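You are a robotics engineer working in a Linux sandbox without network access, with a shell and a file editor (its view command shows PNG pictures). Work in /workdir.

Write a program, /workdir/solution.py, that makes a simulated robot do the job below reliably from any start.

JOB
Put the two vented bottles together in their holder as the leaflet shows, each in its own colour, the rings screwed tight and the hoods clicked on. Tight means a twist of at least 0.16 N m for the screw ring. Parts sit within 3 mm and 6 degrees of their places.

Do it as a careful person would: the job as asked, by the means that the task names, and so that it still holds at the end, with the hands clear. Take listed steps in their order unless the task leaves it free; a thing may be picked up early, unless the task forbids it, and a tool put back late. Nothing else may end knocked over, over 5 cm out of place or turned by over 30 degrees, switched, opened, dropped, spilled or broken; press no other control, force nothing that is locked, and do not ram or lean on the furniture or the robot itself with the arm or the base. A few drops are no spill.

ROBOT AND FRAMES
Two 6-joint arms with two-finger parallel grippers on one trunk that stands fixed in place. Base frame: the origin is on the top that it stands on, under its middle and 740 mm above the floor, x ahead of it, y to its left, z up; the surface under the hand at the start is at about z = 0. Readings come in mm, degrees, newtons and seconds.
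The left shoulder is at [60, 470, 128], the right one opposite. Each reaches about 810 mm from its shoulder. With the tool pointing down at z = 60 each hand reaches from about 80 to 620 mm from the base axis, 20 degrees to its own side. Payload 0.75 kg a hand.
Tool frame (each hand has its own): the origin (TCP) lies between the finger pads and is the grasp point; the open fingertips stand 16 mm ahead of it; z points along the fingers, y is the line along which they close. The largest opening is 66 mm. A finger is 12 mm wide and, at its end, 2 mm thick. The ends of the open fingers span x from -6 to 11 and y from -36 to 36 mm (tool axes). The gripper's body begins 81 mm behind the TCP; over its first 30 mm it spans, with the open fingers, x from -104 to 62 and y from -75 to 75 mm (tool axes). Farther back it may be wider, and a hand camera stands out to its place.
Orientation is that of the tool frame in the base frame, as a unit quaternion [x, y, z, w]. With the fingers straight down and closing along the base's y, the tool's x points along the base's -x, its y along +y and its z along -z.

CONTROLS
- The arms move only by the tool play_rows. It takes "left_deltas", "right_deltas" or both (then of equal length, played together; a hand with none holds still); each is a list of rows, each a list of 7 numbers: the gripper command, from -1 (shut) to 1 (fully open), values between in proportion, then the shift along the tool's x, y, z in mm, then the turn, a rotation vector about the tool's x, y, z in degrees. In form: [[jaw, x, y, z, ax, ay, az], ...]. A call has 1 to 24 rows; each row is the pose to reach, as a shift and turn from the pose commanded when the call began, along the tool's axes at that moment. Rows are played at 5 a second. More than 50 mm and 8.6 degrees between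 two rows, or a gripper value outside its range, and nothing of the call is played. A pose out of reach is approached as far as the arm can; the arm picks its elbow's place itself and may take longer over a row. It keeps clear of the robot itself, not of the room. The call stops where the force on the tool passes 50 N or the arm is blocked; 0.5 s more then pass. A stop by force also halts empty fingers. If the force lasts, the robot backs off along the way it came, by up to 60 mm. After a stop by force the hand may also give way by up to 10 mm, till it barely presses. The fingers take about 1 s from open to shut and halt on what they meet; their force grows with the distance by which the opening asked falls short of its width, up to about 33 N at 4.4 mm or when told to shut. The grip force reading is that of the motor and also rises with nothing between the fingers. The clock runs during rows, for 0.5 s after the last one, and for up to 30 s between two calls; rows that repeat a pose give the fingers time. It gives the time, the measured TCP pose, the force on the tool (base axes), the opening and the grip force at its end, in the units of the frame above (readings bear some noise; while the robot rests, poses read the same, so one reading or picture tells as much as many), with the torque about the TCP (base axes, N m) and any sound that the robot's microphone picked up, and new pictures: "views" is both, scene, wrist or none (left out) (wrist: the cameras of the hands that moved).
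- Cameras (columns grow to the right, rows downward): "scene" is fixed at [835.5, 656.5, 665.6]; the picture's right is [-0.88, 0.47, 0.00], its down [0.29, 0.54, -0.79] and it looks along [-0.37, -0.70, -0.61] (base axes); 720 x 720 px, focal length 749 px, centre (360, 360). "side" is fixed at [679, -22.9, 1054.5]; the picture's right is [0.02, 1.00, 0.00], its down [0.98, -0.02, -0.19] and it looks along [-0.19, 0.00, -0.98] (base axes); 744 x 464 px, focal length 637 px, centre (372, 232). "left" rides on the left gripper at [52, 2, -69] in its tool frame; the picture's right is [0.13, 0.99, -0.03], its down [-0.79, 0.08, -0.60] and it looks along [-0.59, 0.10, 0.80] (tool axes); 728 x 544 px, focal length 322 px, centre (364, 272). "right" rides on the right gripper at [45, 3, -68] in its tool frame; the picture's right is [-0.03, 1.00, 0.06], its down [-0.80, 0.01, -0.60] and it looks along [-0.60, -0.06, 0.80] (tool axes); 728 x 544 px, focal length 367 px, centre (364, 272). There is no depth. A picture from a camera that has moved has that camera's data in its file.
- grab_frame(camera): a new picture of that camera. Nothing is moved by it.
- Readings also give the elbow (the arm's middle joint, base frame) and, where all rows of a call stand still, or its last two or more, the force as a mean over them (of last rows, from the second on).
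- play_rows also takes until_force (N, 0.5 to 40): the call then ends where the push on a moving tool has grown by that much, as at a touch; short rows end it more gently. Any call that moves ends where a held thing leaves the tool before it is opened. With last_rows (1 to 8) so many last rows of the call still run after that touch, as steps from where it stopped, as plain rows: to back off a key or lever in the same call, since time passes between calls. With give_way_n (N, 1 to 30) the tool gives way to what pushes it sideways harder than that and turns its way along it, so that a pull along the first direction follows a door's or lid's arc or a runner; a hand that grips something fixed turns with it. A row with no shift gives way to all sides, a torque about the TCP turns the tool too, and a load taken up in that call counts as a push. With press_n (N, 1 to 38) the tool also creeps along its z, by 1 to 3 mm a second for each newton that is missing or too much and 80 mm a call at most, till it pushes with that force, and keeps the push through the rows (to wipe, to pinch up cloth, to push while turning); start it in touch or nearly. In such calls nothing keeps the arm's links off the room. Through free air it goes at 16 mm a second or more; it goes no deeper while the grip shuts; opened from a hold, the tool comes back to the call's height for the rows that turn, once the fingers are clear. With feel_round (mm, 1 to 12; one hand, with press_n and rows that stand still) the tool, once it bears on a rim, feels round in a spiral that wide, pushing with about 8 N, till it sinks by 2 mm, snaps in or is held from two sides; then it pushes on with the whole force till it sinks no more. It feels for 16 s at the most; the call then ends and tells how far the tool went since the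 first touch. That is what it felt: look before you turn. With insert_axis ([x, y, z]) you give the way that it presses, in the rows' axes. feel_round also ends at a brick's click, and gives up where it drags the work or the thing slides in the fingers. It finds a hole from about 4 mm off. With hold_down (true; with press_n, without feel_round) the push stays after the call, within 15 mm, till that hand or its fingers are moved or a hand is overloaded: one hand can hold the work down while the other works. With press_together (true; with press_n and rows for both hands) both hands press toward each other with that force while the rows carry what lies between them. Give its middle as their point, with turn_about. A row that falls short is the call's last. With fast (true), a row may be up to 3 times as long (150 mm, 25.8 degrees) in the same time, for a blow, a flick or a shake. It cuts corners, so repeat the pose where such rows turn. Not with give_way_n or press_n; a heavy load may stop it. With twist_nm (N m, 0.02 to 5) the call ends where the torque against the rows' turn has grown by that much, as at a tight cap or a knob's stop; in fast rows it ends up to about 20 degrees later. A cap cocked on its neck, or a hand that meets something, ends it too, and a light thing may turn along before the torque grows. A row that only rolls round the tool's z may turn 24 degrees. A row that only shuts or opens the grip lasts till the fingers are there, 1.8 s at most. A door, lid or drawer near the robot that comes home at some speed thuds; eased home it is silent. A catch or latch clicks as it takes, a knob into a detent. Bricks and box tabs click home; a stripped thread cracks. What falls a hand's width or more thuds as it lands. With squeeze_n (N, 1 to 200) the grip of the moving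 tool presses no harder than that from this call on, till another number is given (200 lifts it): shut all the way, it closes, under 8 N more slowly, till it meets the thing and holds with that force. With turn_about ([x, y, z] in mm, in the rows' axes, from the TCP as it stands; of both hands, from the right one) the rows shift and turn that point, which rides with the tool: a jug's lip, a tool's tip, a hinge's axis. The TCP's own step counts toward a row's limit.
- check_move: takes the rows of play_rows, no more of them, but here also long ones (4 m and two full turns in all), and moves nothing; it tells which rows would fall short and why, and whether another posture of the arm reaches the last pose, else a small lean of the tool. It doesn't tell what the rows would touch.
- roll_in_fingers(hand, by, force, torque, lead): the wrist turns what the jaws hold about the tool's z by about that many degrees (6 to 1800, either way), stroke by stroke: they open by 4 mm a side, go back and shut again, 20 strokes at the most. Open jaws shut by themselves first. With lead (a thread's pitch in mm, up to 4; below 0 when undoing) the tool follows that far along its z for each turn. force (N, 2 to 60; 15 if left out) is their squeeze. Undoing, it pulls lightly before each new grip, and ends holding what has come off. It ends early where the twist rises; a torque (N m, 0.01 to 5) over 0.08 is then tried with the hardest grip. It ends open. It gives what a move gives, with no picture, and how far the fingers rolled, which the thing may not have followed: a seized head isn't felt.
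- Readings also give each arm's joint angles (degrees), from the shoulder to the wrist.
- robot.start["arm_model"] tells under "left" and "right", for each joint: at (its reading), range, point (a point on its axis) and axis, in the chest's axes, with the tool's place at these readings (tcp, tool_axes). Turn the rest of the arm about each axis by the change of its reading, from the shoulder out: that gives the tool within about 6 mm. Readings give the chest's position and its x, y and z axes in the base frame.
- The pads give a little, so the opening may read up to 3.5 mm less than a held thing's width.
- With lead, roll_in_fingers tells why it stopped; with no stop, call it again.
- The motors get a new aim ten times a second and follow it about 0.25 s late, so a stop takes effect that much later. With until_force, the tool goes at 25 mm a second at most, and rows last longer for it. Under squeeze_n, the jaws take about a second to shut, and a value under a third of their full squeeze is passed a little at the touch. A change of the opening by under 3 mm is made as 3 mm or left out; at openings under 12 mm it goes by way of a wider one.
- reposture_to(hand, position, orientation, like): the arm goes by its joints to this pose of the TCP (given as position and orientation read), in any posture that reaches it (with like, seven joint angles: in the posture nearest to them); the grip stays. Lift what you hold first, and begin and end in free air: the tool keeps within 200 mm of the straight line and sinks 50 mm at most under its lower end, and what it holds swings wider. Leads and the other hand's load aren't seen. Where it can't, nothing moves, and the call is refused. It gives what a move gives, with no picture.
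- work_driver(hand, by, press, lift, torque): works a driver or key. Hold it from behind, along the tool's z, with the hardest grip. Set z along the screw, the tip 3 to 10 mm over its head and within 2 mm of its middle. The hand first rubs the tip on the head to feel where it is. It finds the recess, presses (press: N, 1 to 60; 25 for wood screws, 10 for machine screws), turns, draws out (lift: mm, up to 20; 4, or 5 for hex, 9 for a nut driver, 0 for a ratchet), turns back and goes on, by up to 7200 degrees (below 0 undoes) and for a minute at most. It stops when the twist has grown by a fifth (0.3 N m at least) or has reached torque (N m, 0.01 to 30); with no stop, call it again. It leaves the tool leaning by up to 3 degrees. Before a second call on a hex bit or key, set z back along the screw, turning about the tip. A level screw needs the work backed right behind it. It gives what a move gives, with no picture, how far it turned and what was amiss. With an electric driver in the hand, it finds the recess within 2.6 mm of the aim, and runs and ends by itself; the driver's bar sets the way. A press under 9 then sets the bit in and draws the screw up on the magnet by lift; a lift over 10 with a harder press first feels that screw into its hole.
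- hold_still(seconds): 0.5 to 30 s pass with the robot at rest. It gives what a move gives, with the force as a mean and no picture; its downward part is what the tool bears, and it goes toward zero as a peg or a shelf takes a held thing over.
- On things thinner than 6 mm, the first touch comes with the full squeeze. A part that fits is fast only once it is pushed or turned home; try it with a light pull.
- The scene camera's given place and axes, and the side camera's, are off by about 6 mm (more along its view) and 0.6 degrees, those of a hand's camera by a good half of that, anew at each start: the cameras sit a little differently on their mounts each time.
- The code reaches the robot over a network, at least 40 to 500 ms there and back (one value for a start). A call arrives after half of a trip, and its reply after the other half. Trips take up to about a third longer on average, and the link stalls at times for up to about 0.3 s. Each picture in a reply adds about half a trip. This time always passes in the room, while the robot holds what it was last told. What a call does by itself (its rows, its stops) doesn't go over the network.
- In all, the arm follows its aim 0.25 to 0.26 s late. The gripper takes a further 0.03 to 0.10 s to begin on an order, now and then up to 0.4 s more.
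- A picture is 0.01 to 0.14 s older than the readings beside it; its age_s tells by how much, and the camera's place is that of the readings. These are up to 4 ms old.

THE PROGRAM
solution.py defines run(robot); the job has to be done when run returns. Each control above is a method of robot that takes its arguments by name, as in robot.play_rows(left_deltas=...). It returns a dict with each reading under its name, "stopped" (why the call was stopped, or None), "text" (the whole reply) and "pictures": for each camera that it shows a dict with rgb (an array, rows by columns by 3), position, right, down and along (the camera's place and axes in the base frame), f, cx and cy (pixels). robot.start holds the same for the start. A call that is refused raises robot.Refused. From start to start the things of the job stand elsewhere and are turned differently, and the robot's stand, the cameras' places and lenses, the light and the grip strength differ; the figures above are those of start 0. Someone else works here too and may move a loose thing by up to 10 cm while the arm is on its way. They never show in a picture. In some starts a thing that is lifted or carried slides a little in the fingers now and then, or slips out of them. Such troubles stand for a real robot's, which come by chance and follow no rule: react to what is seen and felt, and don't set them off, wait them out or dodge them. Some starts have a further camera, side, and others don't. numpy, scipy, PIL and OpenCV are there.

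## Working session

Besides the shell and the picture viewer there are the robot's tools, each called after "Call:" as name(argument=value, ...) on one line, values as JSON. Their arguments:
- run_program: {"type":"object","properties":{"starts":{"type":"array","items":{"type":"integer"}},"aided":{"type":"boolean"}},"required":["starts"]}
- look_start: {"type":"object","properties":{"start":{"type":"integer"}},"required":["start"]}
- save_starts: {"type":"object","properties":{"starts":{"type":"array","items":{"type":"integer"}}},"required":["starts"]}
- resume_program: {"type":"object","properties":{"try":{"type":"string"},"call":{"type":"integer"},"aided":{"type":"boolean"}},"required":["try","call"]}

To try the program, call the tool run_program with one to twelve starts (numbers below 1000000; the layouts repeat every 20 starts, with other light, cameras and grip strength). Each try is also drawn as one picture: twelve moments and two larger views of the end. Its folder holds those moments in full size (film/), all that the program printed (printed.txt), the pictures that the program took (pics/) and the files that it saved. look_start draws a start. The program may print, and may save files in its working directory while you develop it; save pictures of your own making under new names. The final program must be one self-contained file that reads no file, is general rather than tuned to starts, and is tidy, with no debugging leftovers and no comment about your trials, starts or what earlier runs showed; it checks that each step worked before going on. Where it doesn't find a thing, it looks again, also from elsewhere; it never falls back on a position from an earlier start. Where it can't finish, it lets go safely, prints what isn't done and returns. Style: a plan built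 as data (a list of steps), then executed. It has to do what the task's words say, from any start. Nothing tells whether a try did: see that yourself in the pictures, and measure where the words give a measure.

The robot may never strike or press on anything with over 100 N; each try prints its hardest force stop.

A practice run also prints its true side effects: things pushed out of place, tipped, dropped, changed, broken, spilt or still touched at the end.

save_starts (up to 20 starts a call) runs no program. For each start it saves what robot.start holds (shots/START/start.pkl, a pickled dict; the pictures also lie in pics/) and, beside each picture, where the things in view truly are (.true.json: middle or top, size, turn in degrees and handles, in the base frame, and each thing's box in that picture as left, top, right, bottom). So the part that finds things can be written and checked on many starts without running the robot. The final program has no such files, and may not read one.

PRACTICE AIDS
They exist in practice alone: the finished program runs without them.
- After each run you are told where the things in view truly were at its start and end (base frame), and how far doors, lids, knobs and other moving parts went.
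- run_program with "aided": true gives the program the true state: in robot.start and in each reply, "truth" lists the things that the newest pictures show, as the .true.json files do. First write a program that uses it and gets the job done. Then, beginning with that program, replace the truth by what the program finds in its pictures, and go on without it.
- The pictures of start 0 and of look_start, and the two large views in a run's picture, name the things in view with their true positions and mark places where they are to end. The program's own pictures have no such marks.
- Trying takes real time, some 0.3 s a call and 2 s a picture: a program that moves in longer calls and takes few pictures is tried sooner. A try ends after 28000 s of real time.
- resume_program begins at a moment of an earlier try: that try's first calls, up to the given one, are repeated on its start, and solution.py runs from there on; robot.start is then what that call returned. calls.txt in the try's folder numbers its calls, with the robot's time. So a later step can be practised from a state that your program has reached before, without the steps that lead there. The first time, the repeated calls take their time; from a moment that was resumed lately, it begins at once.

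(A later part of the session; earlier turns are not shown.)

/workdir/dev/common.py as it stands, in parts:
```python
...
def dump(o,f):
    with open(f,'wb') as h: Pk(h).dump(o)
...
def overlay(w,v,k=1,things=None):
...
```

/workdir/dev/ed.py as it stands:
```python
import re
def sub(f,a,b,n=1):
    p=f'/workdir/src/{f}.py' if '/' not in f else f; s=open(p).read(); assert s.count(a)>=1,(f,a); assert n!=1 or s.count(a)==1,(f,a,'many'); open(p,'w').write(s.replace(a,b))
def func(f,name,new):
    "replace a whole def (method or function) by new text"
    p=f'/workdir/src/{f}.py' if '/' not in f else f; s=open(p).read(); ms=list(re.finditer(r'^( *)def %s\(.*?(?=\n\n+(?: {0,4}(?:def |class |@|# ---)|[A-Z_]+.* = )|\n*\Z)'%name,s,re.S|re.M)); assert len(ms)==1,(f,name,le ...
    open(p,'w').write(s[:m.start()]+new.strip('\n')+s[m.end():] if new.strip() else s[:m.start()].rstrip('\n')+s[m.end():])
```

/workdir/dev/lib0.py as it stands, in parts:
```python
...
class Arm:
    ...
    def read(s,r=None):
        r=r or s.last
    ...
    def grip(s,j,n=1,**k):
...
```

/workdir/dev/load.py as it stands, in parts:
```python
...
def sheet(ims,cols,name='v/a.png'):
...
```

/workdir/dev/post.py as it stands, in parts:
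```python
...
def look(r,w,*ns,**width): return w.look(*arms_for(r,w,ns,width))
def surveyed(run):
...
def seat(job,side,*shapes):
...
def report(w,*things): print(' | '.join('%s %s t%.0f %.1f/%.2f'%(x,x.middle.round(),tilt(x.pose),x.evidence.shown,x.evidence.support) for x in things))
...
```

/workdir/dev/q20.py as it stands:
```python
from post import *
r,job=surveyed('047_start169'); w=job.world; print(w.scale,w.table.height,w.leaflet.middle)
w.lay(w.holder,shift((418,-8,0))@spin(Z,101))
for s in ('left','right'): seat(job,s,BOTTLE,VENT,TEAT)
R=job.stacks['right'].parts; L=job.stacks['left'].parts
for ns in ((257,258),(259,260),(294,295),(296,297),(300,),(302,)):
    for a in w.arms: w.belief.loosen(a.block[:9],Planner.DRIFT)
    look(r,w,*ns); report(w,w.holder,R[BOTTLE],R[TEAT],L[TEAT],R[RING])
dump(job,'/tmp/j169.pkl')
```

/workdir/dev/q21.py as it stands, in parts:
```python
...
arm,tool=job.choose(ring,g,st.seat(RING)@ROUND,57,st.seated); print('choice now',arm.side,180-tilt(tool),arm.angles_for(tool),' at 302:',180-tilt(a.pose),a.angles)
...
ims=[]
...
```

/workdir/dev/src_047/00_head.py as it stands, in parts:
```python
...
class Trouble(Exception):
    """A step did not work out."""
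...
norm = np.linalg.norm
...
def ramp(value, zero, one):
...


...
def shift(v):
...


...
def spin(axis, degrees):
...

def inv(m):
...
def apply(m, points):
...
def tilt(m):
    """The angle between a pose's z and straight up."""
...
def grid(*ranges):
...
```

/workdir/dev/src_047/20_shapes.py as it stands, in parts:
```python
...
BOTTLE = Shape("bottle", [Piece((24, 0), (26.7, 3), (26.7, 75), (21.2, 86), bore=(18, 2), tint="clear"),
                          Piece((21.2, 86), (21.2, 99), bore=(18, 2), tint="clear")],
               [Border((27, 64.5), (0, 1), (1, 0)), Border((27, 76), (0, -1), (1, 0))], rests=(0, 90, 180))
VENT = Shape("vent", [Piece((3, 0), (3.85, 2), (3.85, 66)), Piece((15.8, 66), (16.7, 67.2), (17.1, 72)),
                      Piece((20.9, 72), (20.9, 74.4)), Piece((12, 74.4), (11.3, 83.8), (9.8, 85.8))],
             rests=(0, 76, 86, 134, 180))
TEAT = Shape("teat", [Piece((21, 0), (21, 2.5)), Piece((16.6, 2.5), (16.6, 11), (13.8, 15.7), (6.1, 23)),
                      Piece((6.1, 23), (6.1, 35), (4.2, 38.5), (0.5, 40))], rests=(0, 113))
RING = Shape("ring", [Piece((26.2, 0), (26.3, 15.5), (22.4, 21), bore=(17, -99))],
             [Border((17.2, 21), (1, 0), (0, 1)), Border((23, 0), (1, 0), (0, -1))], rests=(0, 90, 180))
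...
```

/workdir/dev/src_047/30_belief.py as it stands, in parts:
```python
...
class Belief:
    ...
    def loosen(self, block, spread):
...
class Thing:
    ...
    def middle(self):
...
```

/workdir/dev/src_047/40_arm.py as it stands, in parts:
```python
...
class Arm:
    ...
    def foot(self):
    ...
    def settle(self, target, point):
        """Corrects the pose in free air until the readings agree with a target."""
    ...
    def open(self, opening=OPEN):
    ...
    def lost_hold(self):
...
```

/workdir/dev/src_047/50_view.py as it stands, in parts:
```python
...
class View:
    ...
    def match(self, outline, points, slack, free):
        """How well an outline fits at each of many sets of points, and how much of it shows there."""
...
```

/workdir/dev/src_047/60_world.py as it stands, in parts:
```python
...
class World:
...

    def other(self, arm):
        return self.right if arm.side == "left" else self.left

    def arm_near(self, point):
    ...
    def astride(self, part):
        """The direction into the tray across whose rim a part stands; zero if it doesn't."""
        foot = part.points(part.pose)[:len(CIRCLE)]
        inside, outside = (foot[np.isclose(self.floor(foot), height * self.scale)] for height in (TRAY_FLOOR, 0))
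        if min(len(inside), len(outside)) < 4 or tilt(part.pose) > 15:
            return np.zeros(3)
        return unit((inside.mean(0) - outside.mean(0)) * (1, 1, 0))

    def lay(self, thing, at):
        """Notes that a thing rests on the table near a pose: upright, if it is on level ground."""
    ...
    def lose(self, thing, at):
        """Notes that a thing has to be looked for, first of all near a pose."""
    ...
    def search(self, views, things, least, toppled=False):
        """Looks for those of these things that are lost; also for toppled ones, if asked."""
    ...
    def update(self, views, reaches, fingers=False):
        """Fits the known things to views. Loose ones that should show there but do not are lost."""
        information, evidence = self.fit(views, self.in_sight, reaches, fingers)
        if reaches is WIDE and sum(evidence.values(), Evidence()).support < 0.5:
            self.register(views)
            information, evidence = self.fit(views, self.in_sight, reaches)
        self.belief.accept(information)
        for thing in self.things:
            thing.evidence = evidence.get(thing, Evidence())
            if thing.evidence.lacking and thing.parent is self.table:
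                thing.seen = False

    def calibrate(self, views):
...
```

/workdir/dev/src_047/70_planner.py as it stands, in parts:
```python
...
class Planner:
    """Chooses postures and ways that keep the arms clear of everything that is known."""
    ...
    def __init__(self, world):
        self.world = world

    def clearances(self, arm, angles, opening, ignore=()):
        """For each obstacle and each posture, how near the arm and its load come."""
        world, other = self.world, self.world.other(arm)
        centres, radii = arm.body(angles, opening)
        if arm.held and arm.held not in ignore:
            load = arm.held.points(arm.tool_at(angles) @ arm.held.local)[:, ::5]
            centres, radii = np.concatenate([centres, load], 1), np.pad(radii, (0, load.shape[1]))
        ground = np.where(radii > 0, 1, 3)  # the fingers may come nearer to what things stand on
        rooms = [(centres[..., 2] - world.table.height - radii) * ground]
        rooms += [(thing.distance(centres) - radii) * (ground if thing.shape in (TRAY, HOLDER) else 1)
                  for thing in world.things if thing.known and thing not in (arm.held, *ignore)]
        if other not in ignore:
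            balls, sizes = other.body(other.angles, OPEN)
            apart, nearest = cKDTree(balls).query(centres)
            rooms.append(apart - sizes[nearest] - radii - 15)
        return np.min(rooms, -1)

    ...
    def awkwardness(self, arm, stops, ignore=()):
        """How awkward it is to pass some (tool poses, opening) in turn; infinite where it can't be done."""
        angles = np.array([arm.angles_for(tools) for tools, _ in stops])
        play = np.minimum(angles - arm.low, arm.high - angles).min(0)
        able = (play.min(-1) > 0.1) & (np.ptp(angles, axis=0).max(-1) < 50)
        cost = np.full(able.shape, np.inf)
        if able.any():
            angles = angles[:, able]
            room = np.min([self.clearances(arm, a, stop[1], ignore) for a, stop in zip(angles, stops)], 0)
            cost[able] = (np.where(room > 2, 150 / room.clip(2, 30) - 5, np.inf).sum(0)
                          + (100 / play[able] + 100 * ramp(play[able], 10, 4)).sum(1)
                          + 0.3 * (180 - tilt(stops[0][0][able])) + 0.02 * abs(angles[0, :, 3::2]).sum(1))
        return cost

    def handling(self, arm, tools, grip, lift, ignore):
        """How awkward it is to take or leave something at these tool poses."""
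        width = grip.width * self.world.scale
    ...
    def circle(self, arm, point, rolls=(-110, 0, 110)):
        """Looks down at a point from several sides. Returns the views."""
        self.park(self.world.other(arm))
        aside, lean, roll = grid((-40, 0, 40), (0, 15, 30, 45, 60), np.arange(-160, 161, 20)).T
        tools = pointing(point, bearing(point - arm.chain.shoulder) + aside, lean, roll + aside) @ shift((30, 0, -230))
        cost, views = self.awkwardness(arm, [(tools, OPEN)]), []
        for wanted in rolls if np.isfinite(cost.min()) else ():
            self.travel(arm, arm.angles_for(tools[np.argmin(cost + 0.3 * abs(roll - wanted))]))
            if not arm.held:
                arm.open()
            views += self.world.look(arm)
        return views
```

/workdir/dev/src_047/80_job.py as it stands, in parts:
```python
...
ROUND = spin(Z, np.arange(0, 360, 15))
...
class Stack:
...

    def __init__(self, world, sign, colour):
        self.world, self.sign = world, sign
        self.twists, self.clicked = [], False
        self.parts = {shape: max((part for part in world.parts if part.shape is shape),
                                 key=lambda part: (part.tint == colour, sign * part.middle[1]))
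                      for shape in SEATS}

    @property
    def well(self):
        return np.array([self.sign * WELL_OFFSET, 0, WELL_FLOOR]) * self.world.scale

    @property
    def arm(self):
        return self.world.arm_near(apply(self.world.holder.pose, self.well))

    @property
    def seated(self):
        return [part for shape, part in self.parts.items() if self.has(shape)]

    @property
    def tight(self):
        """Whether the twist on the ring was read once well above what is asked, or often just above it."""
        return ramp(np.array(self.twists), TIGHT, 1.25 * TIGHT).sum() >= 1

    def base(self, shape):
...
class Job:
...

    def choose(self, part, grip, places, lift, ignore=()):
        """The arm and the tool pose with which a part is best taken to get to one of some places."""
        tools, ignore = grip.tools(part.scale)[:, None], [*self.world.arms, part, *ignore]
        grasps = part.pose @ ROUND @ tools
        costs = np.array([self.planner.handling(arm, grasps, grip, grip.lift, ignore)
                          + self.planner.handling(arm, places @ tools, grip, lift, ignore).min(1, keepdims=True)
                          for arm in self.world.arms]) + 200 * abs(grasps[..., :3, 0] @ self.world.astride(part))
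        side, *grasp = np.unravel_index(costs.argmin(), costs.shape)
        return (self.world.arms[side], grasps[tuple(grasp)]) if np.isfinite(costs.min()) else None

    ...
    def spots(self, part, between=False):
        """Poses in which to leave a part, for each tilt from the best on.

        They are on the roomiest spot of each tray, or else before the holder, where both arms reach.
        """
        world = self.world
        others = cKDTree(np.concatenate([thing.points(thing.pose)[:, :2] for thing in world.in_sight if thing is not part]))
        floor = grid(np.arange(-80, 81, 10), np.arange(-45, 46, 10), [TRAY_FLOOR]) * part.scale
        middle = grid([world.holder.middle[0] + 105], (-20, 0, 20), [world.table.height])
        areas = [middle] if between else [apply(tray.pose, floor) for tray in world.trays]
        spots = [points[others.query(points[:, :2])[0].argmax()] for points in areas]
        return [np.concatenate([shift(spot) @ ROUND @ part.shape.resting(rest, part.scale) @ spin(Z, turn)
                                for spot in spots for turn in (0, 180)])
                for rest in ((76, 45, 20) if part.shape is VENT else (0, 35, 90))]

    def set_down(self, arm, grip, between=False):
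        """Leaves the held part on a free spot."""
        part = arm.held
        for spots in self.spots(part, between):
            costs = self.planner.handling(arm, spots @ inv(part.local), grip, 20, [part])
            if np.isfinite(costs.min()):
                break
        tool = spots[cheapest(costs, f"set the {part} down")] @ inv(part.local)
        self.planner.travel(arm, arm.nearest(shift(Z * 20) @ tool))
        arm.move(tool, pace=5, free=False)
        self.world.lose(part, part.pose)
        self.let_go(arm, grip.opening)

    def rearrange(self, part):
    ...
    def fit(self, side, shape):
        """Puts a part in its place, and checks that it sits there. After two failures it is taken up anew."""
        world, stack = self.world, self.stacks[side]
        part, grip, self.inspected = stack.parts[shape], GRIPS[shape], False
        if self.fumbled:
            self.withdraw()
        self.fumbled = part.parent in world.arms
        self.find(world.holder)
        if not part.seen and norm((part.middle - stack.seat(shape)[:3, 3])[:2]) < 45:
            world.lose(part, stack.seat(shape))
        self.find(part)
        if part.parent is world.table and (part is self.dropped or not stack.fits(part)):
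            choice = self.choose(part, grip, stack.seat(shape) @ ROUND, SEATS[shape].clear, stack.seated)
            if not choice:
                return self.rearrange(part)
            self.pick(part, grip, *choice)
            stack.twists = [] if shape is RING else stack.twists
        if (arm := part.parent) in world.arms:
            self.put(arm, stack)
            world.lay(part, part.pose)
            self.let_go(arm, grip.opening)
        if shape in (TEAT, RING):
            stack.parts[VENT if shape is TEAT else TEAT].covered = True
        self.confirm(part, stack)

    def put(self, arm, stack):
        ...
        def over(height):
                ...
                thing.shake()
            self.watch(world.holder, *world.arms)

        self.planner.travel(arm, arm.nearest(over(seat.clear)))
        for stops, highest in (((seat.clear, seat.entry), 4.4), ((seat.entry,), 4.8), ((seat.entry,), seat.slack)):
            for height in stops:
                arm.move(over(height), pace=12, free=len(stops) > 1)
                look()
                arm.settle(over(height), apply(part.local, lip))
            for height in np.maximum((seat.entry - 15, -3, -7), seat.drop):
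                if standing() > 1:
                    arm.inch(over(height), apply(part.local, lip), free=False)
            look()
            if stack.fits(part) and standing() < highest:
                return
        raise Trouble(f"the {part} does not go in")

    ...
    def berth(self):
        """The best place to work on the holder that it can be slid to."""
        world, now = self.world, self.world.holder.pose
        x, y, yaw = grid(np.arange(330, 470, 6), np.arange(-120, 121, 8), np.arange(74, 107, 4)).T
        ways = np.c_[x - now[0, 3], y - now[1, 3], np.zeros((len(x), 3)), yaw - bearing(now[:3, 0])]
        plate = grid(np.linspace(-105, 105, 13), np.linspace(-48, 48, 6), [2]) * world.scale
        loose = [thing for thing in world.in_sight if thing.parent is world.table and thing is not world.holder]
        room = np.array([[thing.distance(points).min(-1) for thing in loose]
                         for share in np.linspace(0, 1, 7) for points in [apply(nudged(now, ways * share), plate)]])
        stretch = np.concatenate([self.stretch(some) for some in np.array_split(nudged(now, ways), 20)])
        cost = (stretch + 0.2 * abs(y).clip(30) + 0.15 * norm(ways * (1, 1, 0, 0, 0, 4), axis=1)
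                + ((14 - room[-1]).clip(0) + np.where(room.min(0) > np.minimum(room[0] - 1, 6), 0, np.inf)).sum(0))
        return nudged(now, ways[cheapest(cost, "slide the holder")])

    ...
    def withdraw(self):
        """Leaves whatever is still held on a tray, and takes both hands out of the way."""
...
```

View /workdir/runs/047_start165/film/09_696s.png

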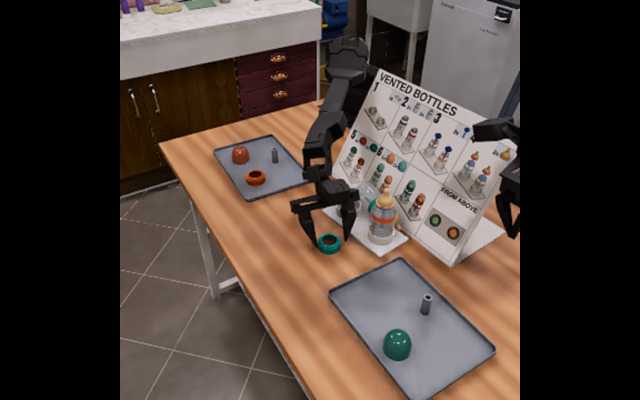

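```bash
cd /workdir; ls runs/*/my.txt | sed 's/runs\///; s/_.*//' | uniq -c | tr '\n' ' '; echo; python3 - <<'E'
import glob,re,collections
n=0; C=collections.Counter(); ex=collections.defaultdict(list)
for f in sorted(glob.glob('runs/*/my.txt')):
    if int(f[5:8])<25: continue
    n+=1; step=''
    for l in open(f):
        if ' == ' in l: step=re.sub(r' t=.*','',l.split('== ')[1]).strip().replace('the ','').replace('left ','').replace('right ','')
        if '  look' in l:
            for m in re.finditer(r'(LOST )?(\w{3}) ([\d.]+)/([\d.]+) \[([^\]]*)\]',l):
                if float(m[3])>.45 and float(m[4])<.25:
                    k=(m[2],'LOST' if m[1] else '',step); C[k]+=1; ex[k].append(f[5:].split('/')[0].replace('_start',':')+'@'+l.split()[0]+' '+m[3]+'/'+m[4]+' '+m[5])
print(n)
for k,v in C.most_common(): print(k,v,ex[k][:2])
E
```

```text
      1 005       1 006       1 007       1 008       1 009      10 011       3 012       2 013       1 014       1 015       1 016       6 017       1 018       1 019      10 020       1 021       1 022       1 023      10 024      10 025      10 026       8 027       1 029       1 030      10 031       1 032      10 033      10 034       1 036 
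62
('bot', '', 'screw ring tight') 59 ['025:62@450 1.0/0.23 1.1,-1.0,3.2 t1/0', '025:66@342 1.0/0.21 -3.0,-9.2,1.4 t0/0']
('rin', '', 'fit hood') 35 ['025:65@688 0.6/0.00 -2.4,21.3,-2.2 t2/16', '025:65@690 0.5/0.01 -2.4,21.3,-2.2 t2/16']
('bot', '', 'fit hood') 21 ['025:65@688 0.6/0.00 2.7,11.1,-3.5 t2/16', '025:65@700 0.5/0.00 1.7,9.1,-3.5 t2/15']
('rin', '', 'screw ring tight') 20 ['025:63@467 0.6/0.13 -5.0,-0.2,-12.6 t1/0', '025:64@351 1.0/0.17 -3.2,-1.5,-9.0 t2/0']
('ven', '', 'fit teat') 14 ['026:70@222 0.5/0.00 -5.0,0.4,1.0 t1/0', '026:70@251 0.5/0.18 -5.6,0.5,0.6 t0/1']
('hoo', '', 'check bottles with hands clear') 11 ['025:65@678 0.5/0.01 -4.1,28.8,0.8 t1/16', '025:65@681 0.5/0.01 -4.1,28.8,0.8 t1/16']
('rin', '', 'fit ring') 9 ['025:62@406 2.0/0.06 15.4,6.2,0.6 t1/5', '025:62@408 2.0/0.07 15.3,6.2,0.7 t1/5']
('ven', '', 'fit vent') 6 ['025:67@197 0.9/0.21 -6.3,0.0,2.7 t1/1', '026:70@188 1.2/0.24 -4.2,1.1,-0.5 t1/2']
('hoo', '', 'fit hood') 4 ['025:65@749 1.1/0.23 5.0,4.8,3.2 t3/5', '034:118@515 1.1/0.09 -15.4,10.0,0.2 t1/23']
('tea', 'LOST', 'fit teat') 4 ['025:66@231 1.0/0.00 10.7,-58.2,1.8 t0/0', '026:79@262 1.0/0.00 -52.8,49.9,5.2 t0/0']
('bot', '', 'check bottles with hands clear') 4 ['025:66@643 1.0/0.00 -3.3,-1.7,-3.1 t0/10', '025:67@596 1.0/0.00 -7.6,12.0,-3.2 t2/17']
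('bot', '', 'fit ring') 3 ['033:101@298 1.0/0.19 2.7,-6.9,1.1 t1/0', '033:105@355 2.0/0.00 5.4,3.2,-10.9 t2/1']
('tea', '', 'fit ring') 3 ['033:105@355 1.2/0.09 9.2,4.2,-13.2 t0/10', '033:105@358 1.5/0.11 8.9,3.0,-2.0 t1/10']
('rin', 'LOST', 'fit ring') 2 ['025:60@363 1.0/0.00 82.6,28.9,0.5 t1/0', '034:105@308 0.8/0.00 45.8,55.1,1.8 t0/0']
('rin', '', 'check bottles with hands clear') 2 ['025:65@684 0.7/0.19 -2.3,21.3,-2.2 t2/16', '025:67@602 1.5/0.08 -9.9,26.5,-1.0 t1/17']
('tra', 'LOST', 'slide holder back') 2 ['026:73@624 0.8/0.07 -17.0,2.6,2.5 t0/0', '031:93@607 0.7/0.21 3.0,-4.7,3.2 t0/0']
('bot', 'LOST', 'fit bottle') 2 ['031:93@86 1.0/0.00 -20.4,-40.7,2.4 t0/0', '033:105@151 1.0/0.00 30.1,33.5,2.9 t0/0']
('tea', 'LOST', 'find parts and read leaflet') 2 ['031:99@95 1.0/0.03 -9.3,-19.0,3.2 t0/0', '031:99@245 1.0/0.15 -19.7,-28.1,0.2 t0/0']
('hoo', '', 'click hood on') 2 ['034:110@532 0.8/0.13 1.5,7.0,-0.0 t1/19', '034:110@537 0.5/0.23 -0.6,1.4,-4.3 t3/19']
('hol', 'LOST', 'bring holder within reach') 2 ['034:114@56 0.8/0.02 -62.3,38.1,7.0 t0/0', '034:115@58 0.8/0.03 -80.2,0.8,4.3 t0/0']
('hoo', 'LOST', 'fit hood') 1 ['025:65@700 0.8/0.10 -5.6,5.2,4.5 t63/15']
('tra', 'LOST', 'fit hood') 1 ['025:65@780 0.6/0.15 5.9,-57.2,3.3 t0/0']
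('hoo', 'LOST', 'fit vent') 1 ['026:73@196 0.7/0.00 -13.9,-26.5,1.1 t1/0']
('bot', '', 'fit bottle') 1 ['026:75@124 0.5/0.21 -0.9,-1.2,1.9 t0/0']
('bot', '', 'fit vent') 1 ['026:75@199 1.0/0.22 0.1,0.3,1.3 t0/0']
('tea', '', 'fit teat') 1 ['031:91@218 1.3/0.23 1.2,2.4,1.8 t1/0']
('bot', '', 'click hood on') 1 ['031:93@535 1.0/0.10 2.2,-5.5,1.6 t2/0']
('rin', 'LOST', 'find parts and read leaflet') 1 ['031:99@95 1.0/0.02 -6.2,-21.9,2.1 t0/0']
('tra', 'LOST', 'find parts and read leaflet') 1 ['031:99@248 0.9/0.08 -13.6,-31.3,0.2 t0/0']
('ven', 'LOST', 'find parts and read leaflet') 1 ['031:99@251 0.6/0.20 -8.4,-39.3,-1.3 t88/87']
```

```bash
cd /workdir; python3 - <<'E'
import glob,re,collections,numpy as np
np.set_printoptions(precision=2,suppress=True,linewidth=200)
D=collections.defaultdict(list); below={'vent':'bot','teat':'ven','ring':'tea','hood':'rin'}
for f in sorted(glob.glob('runs/*/my.txt')):
    if int(f[5:8])<26: continue
    for seg in open(f).read().split(' == ')[1:]:
        m=re.match(r'fit the \w+ (\w+)',seg)
        if not m or m[1] not in below or 'Trouble' in seg or '  shut' not in seg: continue
        looks=[l for l in seg.split('  shut')[-1].split('\n') if '  look' in l or 'fits' in l]
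        k=[i for i,l in enumerate(looks) if 'fits' in l]
        if not k: continue
        for name,l in (('first',looks[1]),('entry',looks[2]),('last',looks[k[0]-1])):
            e=re.search(below[m[1]]+r' ([\d.]+)/([\d.]+)',l)
            D[m[1],name].append((float(e[1]),float(e[2])) if e else (0,1))
for k,v in D.items():
    v=np.array(v); s=v[v[:,0]>.45]; print(k,len(v),'shown>.45:',len(s),'shown pct',np.percentile(v[:,0],[5,50]),'least supports',np.sort(s[:,1])[:8])
E
```

```text
('vent', 'first') 77 shown>.45: 73 shown pct [0.48 1.  ] least supports [0.46 0.48 0.66 0.69 0.73 0.77 0.77 0.77]
('vent', 'entry') 77 shown>.45: 76 shown pct [0.8 1.7] least supports [0.52 0.53 0.53 0.6  0.6  0.62 0.63 0.69]
('vent', 'last') 77 shown>.45: 76 shown pct [0.8 1.8] least supports [0.46 0.72 0.73 0.74 0.75 0.75 0.77 0.78]
('teat', 'first') 78 shown>.45: 77 shown pct [0.9 1.1] least supports [0.53 0.54 0.58 0.61 0.62 0.63 0.64 0.64]
('teat', 'entry') 78 shown>.45: 75 shown pct [0.68 0.9 ] least supports [0.46 0.47 0.49 0.51 0.53 0.55 0.56 0.57]
('teat', 'last') 78 shown>.45: 31 shown pct [0.09 0.4 ] least supports [0.   0.   0.01 0.02 0.02 0.02 0.03 0.04]
('ring', 'first') 75 shown>.45: 75 shown pct [1.1 1.5] least supports [0.73 0.73 0.78 0.78 0.8  0.8  0.81 0.82]
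('ring', 'entry') 75 shown>.45: 74 shown pct [0.57 0.9 ] least supports [0.53 0.61 0.63 0.64 0.64 0.67 0.67 0.69]
('ring', 'last') 75 shown>.45: 74 shown pct [0.5 0.9] least supports [0.11 0.43 0.61 0.62 0.65 0.66 0.67 0.67]
('hood', 'first') 72 shown>.45: 72 shown pct [1.3 1.5] least supports [0.56 0.57 0.58 0.6  0.61 0.61 0.62 0.62]
('hood', 'entry') 72 shown>.45: 67 shown pct [0.4 0.6] least supports [0.53 0.74 0.76 0.77 0.77 0.79 0.79 0.8 ]
('hood', 'last') 72 shown>.45: 49 shown pct [0.3 0.5] least supports [0.55 0.7  0.74 0.85 0.85 0.87 0.88 0.91]
```

```bash
cd /workdir; cd dev; cat > q23.py <<'E'
from post import *
r,job=surveyed('047_start164'); w=job.world; print(w.scale,w.table.height)
w.lay(w.holder,shift((404,6,0))@spin(Z,98))
for s in ('left','right'): seat(job,s,BOTTLE)
st=job.stacks['right']; R=st.parts; ring=R[RING]; tray=w.trays[1]; vent=R[VENT]; a=w.right
def go(*ns,**k):
    w.belief.loosen(a.block[:9],Planner.DRIFT); vs=look(r,w,*ns,**k); print(ns,tray.seen,ring.seen,w.astride(ring),end=' '); report(w,tray,ring); return vs
for ns in ((170,171),(172,173),(176,),(178,)): go(*ns)
w.lose(vent,shift((420,-80,150))); vs=[v for n in (197,200,204) for v in go(n)]; w.search(vs,[vent],.55,True); report(w,vent)
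go(208); go(210); dump(job,'/tmp/j164.pkl')
for seen in (True,False):
    was=ring.seen; ring.seen=seen; print('spot if ring seen',seen,apply(job.spots(vent)[0][-1],VENT.middle)); ring.seen=was
vent.seen=False
for n in (226,230,233,236,238): go(n)
for s in ('left','right'): seat(job,s,VENT,TEAT)
go(381,382); vs=[v for n in (388,391,394) for v in go(n)]; w.search(vs,[ring],.7); vs+=go(398)+go(400)
sheet([overlay(w,v,.6) for v in vs[2:]],3)
E
python3 q23.py
```

```text
1.0160805678659721 0.7800994436486357
(170, 171) True True [0.0 0.0 0.0] tray [ 518.0 -270.0   26.0] t0 1.1/0.75 | teal ring [ 564.0 -208.0   14.0] t0 1.0/0.90
(172, 173) True True [0.0 0.0 0.0] tray [ 518.0 -270.0   26.0] t0 1.1/0.76 | teal ring [ 563.0 -208.0   14.0] t0 1.0/0.89
(176,) True True [0.0 0.0 0.0] tray [ 518.0 -270.0   26.0] t0 0.6/0.89 | teal ring [ 563.0 -208.0   14.0] t0 1.0/0.96
(178,) True True [0.0 0.0 0.0] tray [ 518.0 -270.0   26.0] t0 0.5/0.86 | teal ring [ 563.0 -208.0   14.0] t0 1.0/0.95
(197,) True True [0.0 0.0 0.0] tray [ 518.0 -269.0   26.0] t0 0.1/0.76 | teal ring [ 563.0 -208.0   14.0] t0 0.0/0.00
(200,) True False [0.0 0.0 0.0] tray [ 518.0 -269.0   26.0] t0 0.4/0.33 | teal ring [ 564.0 -208.0   14.0] t0 1.0/0.22
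(204,) True False [0.0 0.0 0.0] tray [ 518.0 -269.0   26.0] t0 0.9/0.89 | teal ring [ 564.0 -208.0   14.0] t0 0.0/0.00
blue vent [ 511.0 -231.0   44.0] t137 0.0/0.00
(208,) True False [0.0 0.0 0.0] tray [ 518.0 -269.0   26.0] t0 0.4/0.93 | teal ring [ 564.0 -208.0   14.0] t0 0.0/0.00
(210,) True False [0.0 0.0 0.0] tray [ 518.0 -269.0   26.0] t0 0.3/0.90 | teal ring [ 564.0 -208.0   15.0] t0 0.0/0.00
spot if ring seen True [ 477.6 -348.2   18.3]
spot if ring seen False [ 567.3 -200.5   18.3]
(226,) False False [0.0 0.0 0.0] tray [ 518.0 -269.0   26.0] t0 0.5/0.04 | teal ring [ 564.0 -208.0   15.0] t0 0.0/0.00
(230,) False False [0.0 0.0 0.0] tray [ 518.0 -269.0   26.0] t0 0.0/0.00 | teal ring [ 564.0 -208.0   15.0] t0 0.0/0.00
(233,) False False [0.0 0.0 0.0] tray [ 518.0 -269.0   26.0] t0 0.0/0.00 | teal ring [ 564.0 -208.0   15.0] t0 0.0/0.00
(236,) False False [0.0 0.0 0.0] tray [ 518.0 -269.0   26.0] t0 0.0/0.00 | teal ring [ 564.0 -208.0   15.0] t0 0.0/0.00
(238,) False False [0.0 0.0 0.0] tray [ 518.0 -269.0   26.0] t0 0.0/0.00 | teal ring [ 564.0 -208.0   15.0] t0 0.0/0.00
(381, 382) False False [0.0 0.0 0.0] tray [ 518.0 -269.0   26.0] t0 0.0/0.00 | teal ring [ 564.0 -208.0   15.0] t0 0.0/0.00
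(388,) False False [0.0 0.0 0.0] tray [ 518.0 -269.0   26.0] t0 0.0/0.00 | teal ring [ 564.0 -208.0   15.0] t0 0.0/0.00
(391,) False False [0.0 0.0 0.0] tray [ 518.0 -269.0   26.0] t0 0.0/0.00 | teal ring [ 564.0 -208.0   15.0] t0 0.0/0.00
(394,) False False [0.0 0.0 0.0] tray [ 518.0 -269.0   26.0] t0 0.0/0.00 | teal ring [ 564.0 -208.0   15.0] t0 0.0/0.00
(398,) False True [-1.0  0.1 -0.0] tray [ 518.0 -269.0   26.0] t0 0.0/0.00 | teal ring [ 611.0 -210.0   16.0] t1 1.0/0.96
(400,) False True [-1.0  0.1 -0.0] tray [ 518.0 -269.0   26.0] t0 0.0/0.00 | teal ring [ 611.0 -210.0   16.0] t1 1.0/0.96
```

```bash
cd /workdir; python3 - <<'E'
import sys; sys.path.insert(0,'dev')
from ed import *
sub('60_world','''    def other(self, arm):''','''    @property
    def obstacles(self):
        """All things that were ever found: a lost one may well still be about where it was."""
        return [thing for thing in self.things if thing.parent]

    @property
    def loose(self):
        return [thing for thing in self.things if thing.parent is self.table]

    def other(self, arm):''')
sub('60_world','''        if min(len(inside), len(outside)) < 4 or tilt(part.pose) > 15:''','''        if min(len(inside), len(outside)) < 4 or tilt(part.pose) > 15 or not self.trays[int(foot[0, 1] < 0)].seen:''')
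sub('60_world','''        """Fits the known things to views. Loose ones that should show there but do not are lost."""''','''        """Fits the known things to views. Loose ones are lost if neither they nor their load show as they should."""''')
sub('60_world','''            if thing.evidence.lacking and thing.parent is self.table:
                thing.seen = False
''','''        for thing in self.loose:
            load = [part.evidence for part in self.parts if thing is self.holder and isinstance(part.parent, Thing)]
            if thing.evidence.lacking and sum(load, thing.evidence).lacking:
                thing.seen = False
''')
sub('70_planner','''for thing in world.things if thing.known and thing not in (arm.held, *ignore)]''','''for thing in world.obstacles if thing not in (arm.held, *ignore)]''')
sub('70_planner','''        self.world = world

    def clearances''','''        self.world = world
        self.shunned = []  # the tool poses at which there was trouble

    def clearances''')
sub('70_planner','''0.02 * abs(angles[0, :, 3::2]).sum(1))
''','''0.02 * abs(angles[0, :, 3::2]).sum(1))
        for shunned in self.shunned:
            apart = np.min([norm((tools - shunned) * (50, 50, 50, 1), axis=(-2, -1)) for tools, _ in stops], 0)
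            cost += 20 * ramp(apart, 45, 15)
''')
func('80_job','find','''
    def seek(self, thing, place):
        """Looks round a place for a lost thing, and notes what else turns up there."""
        world = self.world
        if views := self.planner.circle(world.arm_near(place), place * (1, 1, 0)):
            world.search(views, [thing, *world.loose], 0.7)
            world.search(views, [thing], 0.55, toppled=True)

    def find(self, thing):
        """Looks for a lost thing: round where it was, and then all over the table."""
        places = list(grid((330, 560), (-480, -240, 0, 240, 480), [0]))
        if thing.parent:
            last = thing.middle
            places = [last, *sorted(places, key=lambda place: norm(place - last))]
        for place in places:
            if not thing.seen:
                self.seek(thing, place)
        if not thing.seen:
            raise Trouble(f"the {thing} is not to be found")
''')
sub('80_job','''    def choose(self, part, grip, places, lift, ignore=()):
        """The arm and the tool pose with which a part is best taken to get to one of some places."""
        tools, ignore = grip.tools(part.scale)[:, None], [*self.world.arms, part, *ignore]
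        grasps = part.pose @ ROUND @ tools
        costs = np.array([self.planner.handling(arm, grasps, grip, grip.lift, ignore)
                          + self.planner.handling(arm, places @ tools, grip, lift, ignore).min(1, keepdims=True)
''','''    def choose(self, part, grip, places, lift, under=()):
        """The arm and the tool pose with which a part is best taken to get to one of some places, onto some things."""
        tools, ignore = grip.tools(part.scale)[:, None], [*self.world.arms, part]
        grasps, handling = part.pose @ ROUND @ tools, self.planner.handling
        costs = np.array([handling(arm, grasps, grip, grip.lift, ignore)
                          + handling(arm, places @ tools, grip, lift, [*ignore, *under]).min(1, keepdims=True)
''')
sub('80_job','''[:, :2] for thing in world.in_sight if thing is not part]))''','''[:, :2] for thing in world.obstacles if thing is not part]))''')
sub('80_job','''        loose = [thing for thing in world.in_sight if thing.parent is world.table and thing is not world.holder]
''','''        loose = [thing for thing in world.loose if thing is not world.holder]
''')
sub('80_job','''        if self.fumbled:
            self.withdraw()
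        self.fumbled = part.parent in world.arms
        self.find(world.holder)
''','''        if self.fumbled or any(arm.held not in (None, part) for arm in world.arms):
            self.withdraw()
        self.fumbled = part.parent in world.arms
        for thing in world.loose:
            if not thing.seen and thing is not part:
                self.seek(thing, thing.middle)
        self.find(world.holder)
''')
sub('80_job','''        world.look(arm)
        tools = stack.seat(part.shape) @ ROUND @ inv(part.local)
''','''        below = (world.holder, *stack.seated)[-1]
        below.covered = False
        world.look(arm)
        self.find(world.holder)
        tools = stack.seat(part.shape) @ ROUND @ inv(part.local)
''')
sub('80_job','''                look()
                arm.settle(over(height), apply(part.local, lip))
''','''                look()
                if below is not world.holder and below.evidence.shown > 0.45 and below.evidence.support < 0.33:
                    below.seen = False
                    raise Trouble(f"the {below} has left its place")
                arm.settle(over(height), apply(part.local, lip))
''')
sub('80_job','''                self.world.lose(part, part.pose)
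                arm.held, self.dropped = None, part
''','''                self.world.lose(part, shift((*part.middle[:2], self.world.table.height)))
                arm.held, self.dropped = None, part
''')
E
grep -n "known\|in_sight" src/80_job.py src/70_planner.py; cd dev; python3 q20.py | cut -c1-150 | tail -2; python3 q21.py | cut -c1-200
```

```text
src/80_job.py:152:        if not thing.known or norm(thing.middle - before) > 6:
src/80_job.py:174:        if part.known and part.evidence.support > 0.45 and stack.fits(part):
src/80_job.py:507:            if not arm.aim_known:
src/70_planner.py:28:    """Chooses postures and ways that keep the arms clear of everything that is known."""
src/70_planner.py:62:        return arm.nearest(tools[self.elbow_room(arm, tools).argmax() if self.world.leaflet.known else 0])
src/70_planner.py:116:        if not arm.aim_known:
holder [418.0 -11.0  15.0] t0 0.7/0.31 | teal bottle [428.0 -69.0  57.0] t0 0.6/1.00 | latex teat [428.0 -68.0 129.0] t1 0.9/0.78 | latex teat [407.0 
holder [418.0 -11.0  14.0] t0 0.7/0.14 | teal bottle [428.0 -69.0  57.0] t0 0.6/0.95 | latex teat [428.0 -68.0 129.0] t1 0.8/0.56 | latex teat [407.0 Traceback (most recent call last):
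  File "/workdir/dev/q21.py", line 3, in <module>
    arm,tool=job.choose(ring,g,st.seat(RING)@ROUND,57,st.seated); print('choice now',arm.side,180-tilt(tool),arm.angles_for(tool),' at 302:',180-tilt(a.pose),a.angles)
             ~~~~~~~~~~^^^^^^^^^^^^^^^^^^^^^^^^^^^^^^^^^^^^^^^^^
  File "/workdir/src/80_job.py", line 192, in choose
    costs = np.array([handling(arm, grasps, grip, grip.lift, ignore)
                      ~~~~~~~~^^^^^^^^^^^^^^^^^^^^^^^^^^^^^^^^^^^^^^
  File "/workdir/src/70_planner.py", line 85, in handling
    return self.awkwardness(arm, [*approach(tools, grip), *closing, (shift(Z * lift) @ tools, width)], ignore)
           ~~~~~~~~~~~~~~~~^^^^^^^^^^^^^^^^^^^^^^^^^^^^^^^^^^^^^^^^^^^^^^^^^^^^^^^^^^^^^^^^^^^^^^^^^^^^^^^^^^^
  File "/workdir/src/70_planner.py", line 76, in awkwardness
    for shunned in self.shunned:
                   ^^^^^^^^^^^^
AttributeError: 'Planner' object has no attribute 'shunned'
```

```bash
cd /workdir; python3 - <<'E'
import sys; sys.path.insert(0,'dev')
from ed import *
sub('70_planner','if self.world.leaflet.known else 0','if self.world.leaflet.parent else 0')
sub('80_job','''            part = arm.held
            if part and arm.lost_hold():''','''            self.planner.shunned.append(arm.pose)
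            if (part := arm.held) and arm.lost_hold():''')
E
echo "Planner.shunned=[]" >> dev/post.py; cd dev; python3 q21.py | cut -c1-200
```

```text
choice now left 40.23017213597129 [-10.6 -47.8  84.9 -50.1  59.7 116.2]  at 302: 39.86358638417434 [ -8.7 -50.9  85.1 -48.1  62.2 114.6]
local [ 9.7  2.2 16.0]
holder [418.0 -11.0  15.0] t0 0.5/0.51 | teal bottle [428.0 -69.0  56.0] t0 0.6/1.00 | latex teat [428.0 -68.0 129.0] t1 0.5/0.91 | teal ring [485.0 248.0  28.0] t0 0.9/0.64
   308 ring off seat [ 301.1 -115.1  -86.2] angles [-10.6 -50.0  84.8 -48.8  61.3 113.4] lean 40 offs [-0.8 -0.3 -0.0  1.3 -1.4 -4.9] 
     11 tray [9, 28, 16] r0 ; 32 blue vent [0, 0, -145] r38 ; 32 blue vent [0, 0, -145] r38
holder [418.0 -10.0  15.0] t0 0.8/0.79 | teal bottle [428.0 -68.0  57.0] t0 1.0/0.92 | latex teat [428.0 -68.0 129.0] t0 1.6/0.17 | teal ring [428.0 -68.0 169.0] t1 1.5/0.55
   312 ring off seat [ 1.2 -0.3 54.8] angles [-56.4 -42.7  42.6   5.1  52.4  -5.1] lean 40 offs [-0.7 -0.2 -0.1  1.5 -1.4 -5.0] 
     26 latex teat [9, 26, 16] r0 ; 32 blue vent [0, 0, -145] r38 ; 32 blue vent [0, 0, -145] r38
holder [418.0 -10.0  15.0] t0 0.9/0.79 | teal bottle [428.0 -69.0  57.0] t0 2.0/0.03 | latex teat [428.0 -68.0 129.0] t0 0.8/0.04 | teal ring [417.0 -76.0 137.0] t1 1.5/0.56
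   317 ring off seat [-4.5 12.3 22.2] angles [-57.7 -43.2  50.3   6.7  43.9  -7.1] lean 41 offs [-0.7 -0.3 -0.1  1.5 -1.3 -5.0] 
     5 latex teat [4, 25, 11] r0 ; 13 blue vent [9, 27, 16] r0 ; 28 teal bottle [9, 27, 16] r0
holder [423.0  -6.0  15.0] t0 0.9/0.36 | teal bottle [439.0 -62.0  57.0] t1 2.0/0.66 | latex teat [439.0 -60.0 130.0] t2 0.8/0.02 | teal ring [423.0 -77.0 131.0] t1 1.4/0.55
   327 ring off seat [-11.0  19.8  15.3] angles [-56.9 -42.0  49.5   4.8  42.9  -3.4] lean 42 offs [-0.7 -0.3 -0.1  1.5 -1.3 -5.2] 
     -4 latex teat [4, 26, 5] r0 ; 7 blue vent [9, 26, 16] r0 ; 21 teal bottle [9, 26, 16] r0
holder [418.0  -8.0  15.0] t0 0.8/0.90 | teal bottle [429.0 -65.0  57.0] t1 1.8/0.00 | latex teat [430.0 -63.0 130.0] t2 1.2/0.00 | teal ring [432.0 -69.0 133.0] t3 1.2/0.62
   339 ring off seat [-5.3 -1.4 17.4] angles [-56.8 -43.1  51.7  10.0  41.4 -10.1] lean 43 offs [-0.7 -0.3 -0.1  1.5 -1.3 -5.0] 
     11 latex teat [9, 26, 16] r0 ; 17 blue vent [9, 26, 16] r0 ; 21 teal bottle [9, -28, 16] r0
holder [418.0  -8.0  15.0] t0 0.0/0.00 | teal bottle [429.0 -65.0  57.0] t1 0.0/0.00 | latex teat [430.0 -63.0 130.0] t2 0.8/0.04 | teal ring [440.0 -61.0 163.0] t2 0.9/0.66
   358 ring off seat [  1.4 -10.0  48.5] angles [-55.2 -41.5  41.3   5.1  53.8  -3.4] lean 39 offs [-0.7 -0.3 -0.1  1.5 -1.4 -5.0] 
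     18 latex teat [9, -26, 16] r0 ; 32 blue vent [0, 0, -145] r38 ; 32 blue vent [0, 0, -145] r38
holder [418.0  -9.0  15.0] t0 0.8/0.80 | teal bottle [429.0 -66.0  57.0] t1 1.3/0.02 | latex teat [430.0 -64.0 130.0] t2 1.4/0.01 | teal ring [432.0 -61.0 164.0] t4 1.5/0.83
   361 ring off seat [ 4.4 -1.5 49.2] angles [-52.1 -43.1  44.3 -10.1  52.0  19.1] lean 39 offs [-0.7 -0.2 -0.1  1.6 -1.4 -5.1] 
     22 latex teat [9, -26, 16] r0 ; 32 blue vent [0, 0, -145] r38 ; 32 blue vent [0, 0, -145] r38
```

```bash
cd /workdir && ls && ls dev src runs | head -100 && wc -l src/* && df -h /workdir | tail -1
```

```text
__pycache__
build.sh
dev
old
pics
runs
shots
solution.py
src
start0
tr.py
v
dev:
a2.py
a3.py
all.sh
b1.py
b2.py
b3.py
boxfit.py
brief.sh
cal.pkl
cal2.py
carry.py
cling.py
common.py
crop.py
disc.py
drag.py
dry.sh
e1.py
e10.py
e11.py
e12.py
e13.py
e14.py
e15.py
e2.py
e3.py
e4.py
e5.py
e6.py
e7.py
e8.py
e9.py
ed.py
ends.py
expo.py
f2.py
fake.py
fing.py
gain.py
hand.py
harness.py
hoods.py
kerr.py
kerr2.py
last.py
leaf.py
leaf1.py
leaf2.py
leaf3.py
lean.py
lean2.py
lean3.py
lib0.py
load.py
moved.py
p1.py
pics.py
post.py
prof.py
puts.py
q1.py
q2.py
q20.py
q21.py
q22.py
q23.py
q3.py
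q4.py
q5.py
rel.py
rep.py
resid.py
seg.sh
settles.py
show.py
slides.py
src_026
src_028
src_035
src_039
src_040
src_047
supp.py
t_leaf.py
t_shape.py
t_survey.py
walks.py

runs:
002_start0
003_start0
003_start10
003_start5
004_start0
004_start7
005_start0
006_start0
007_start0
008_start0
   124 src/00_head.py
    59 src/10_kin.py
   108 src/20_shapes.py
   144 src/30_belief.py
   239 src/40_arm.py
   255 src/50_view.py
   397 src/60_world.py
   132 src/70_planner.py
   518 src/80_job.py
    65 src/90_plan.py
  2041 total
/dev/vda        252G  3.6G   78G   5% /
```

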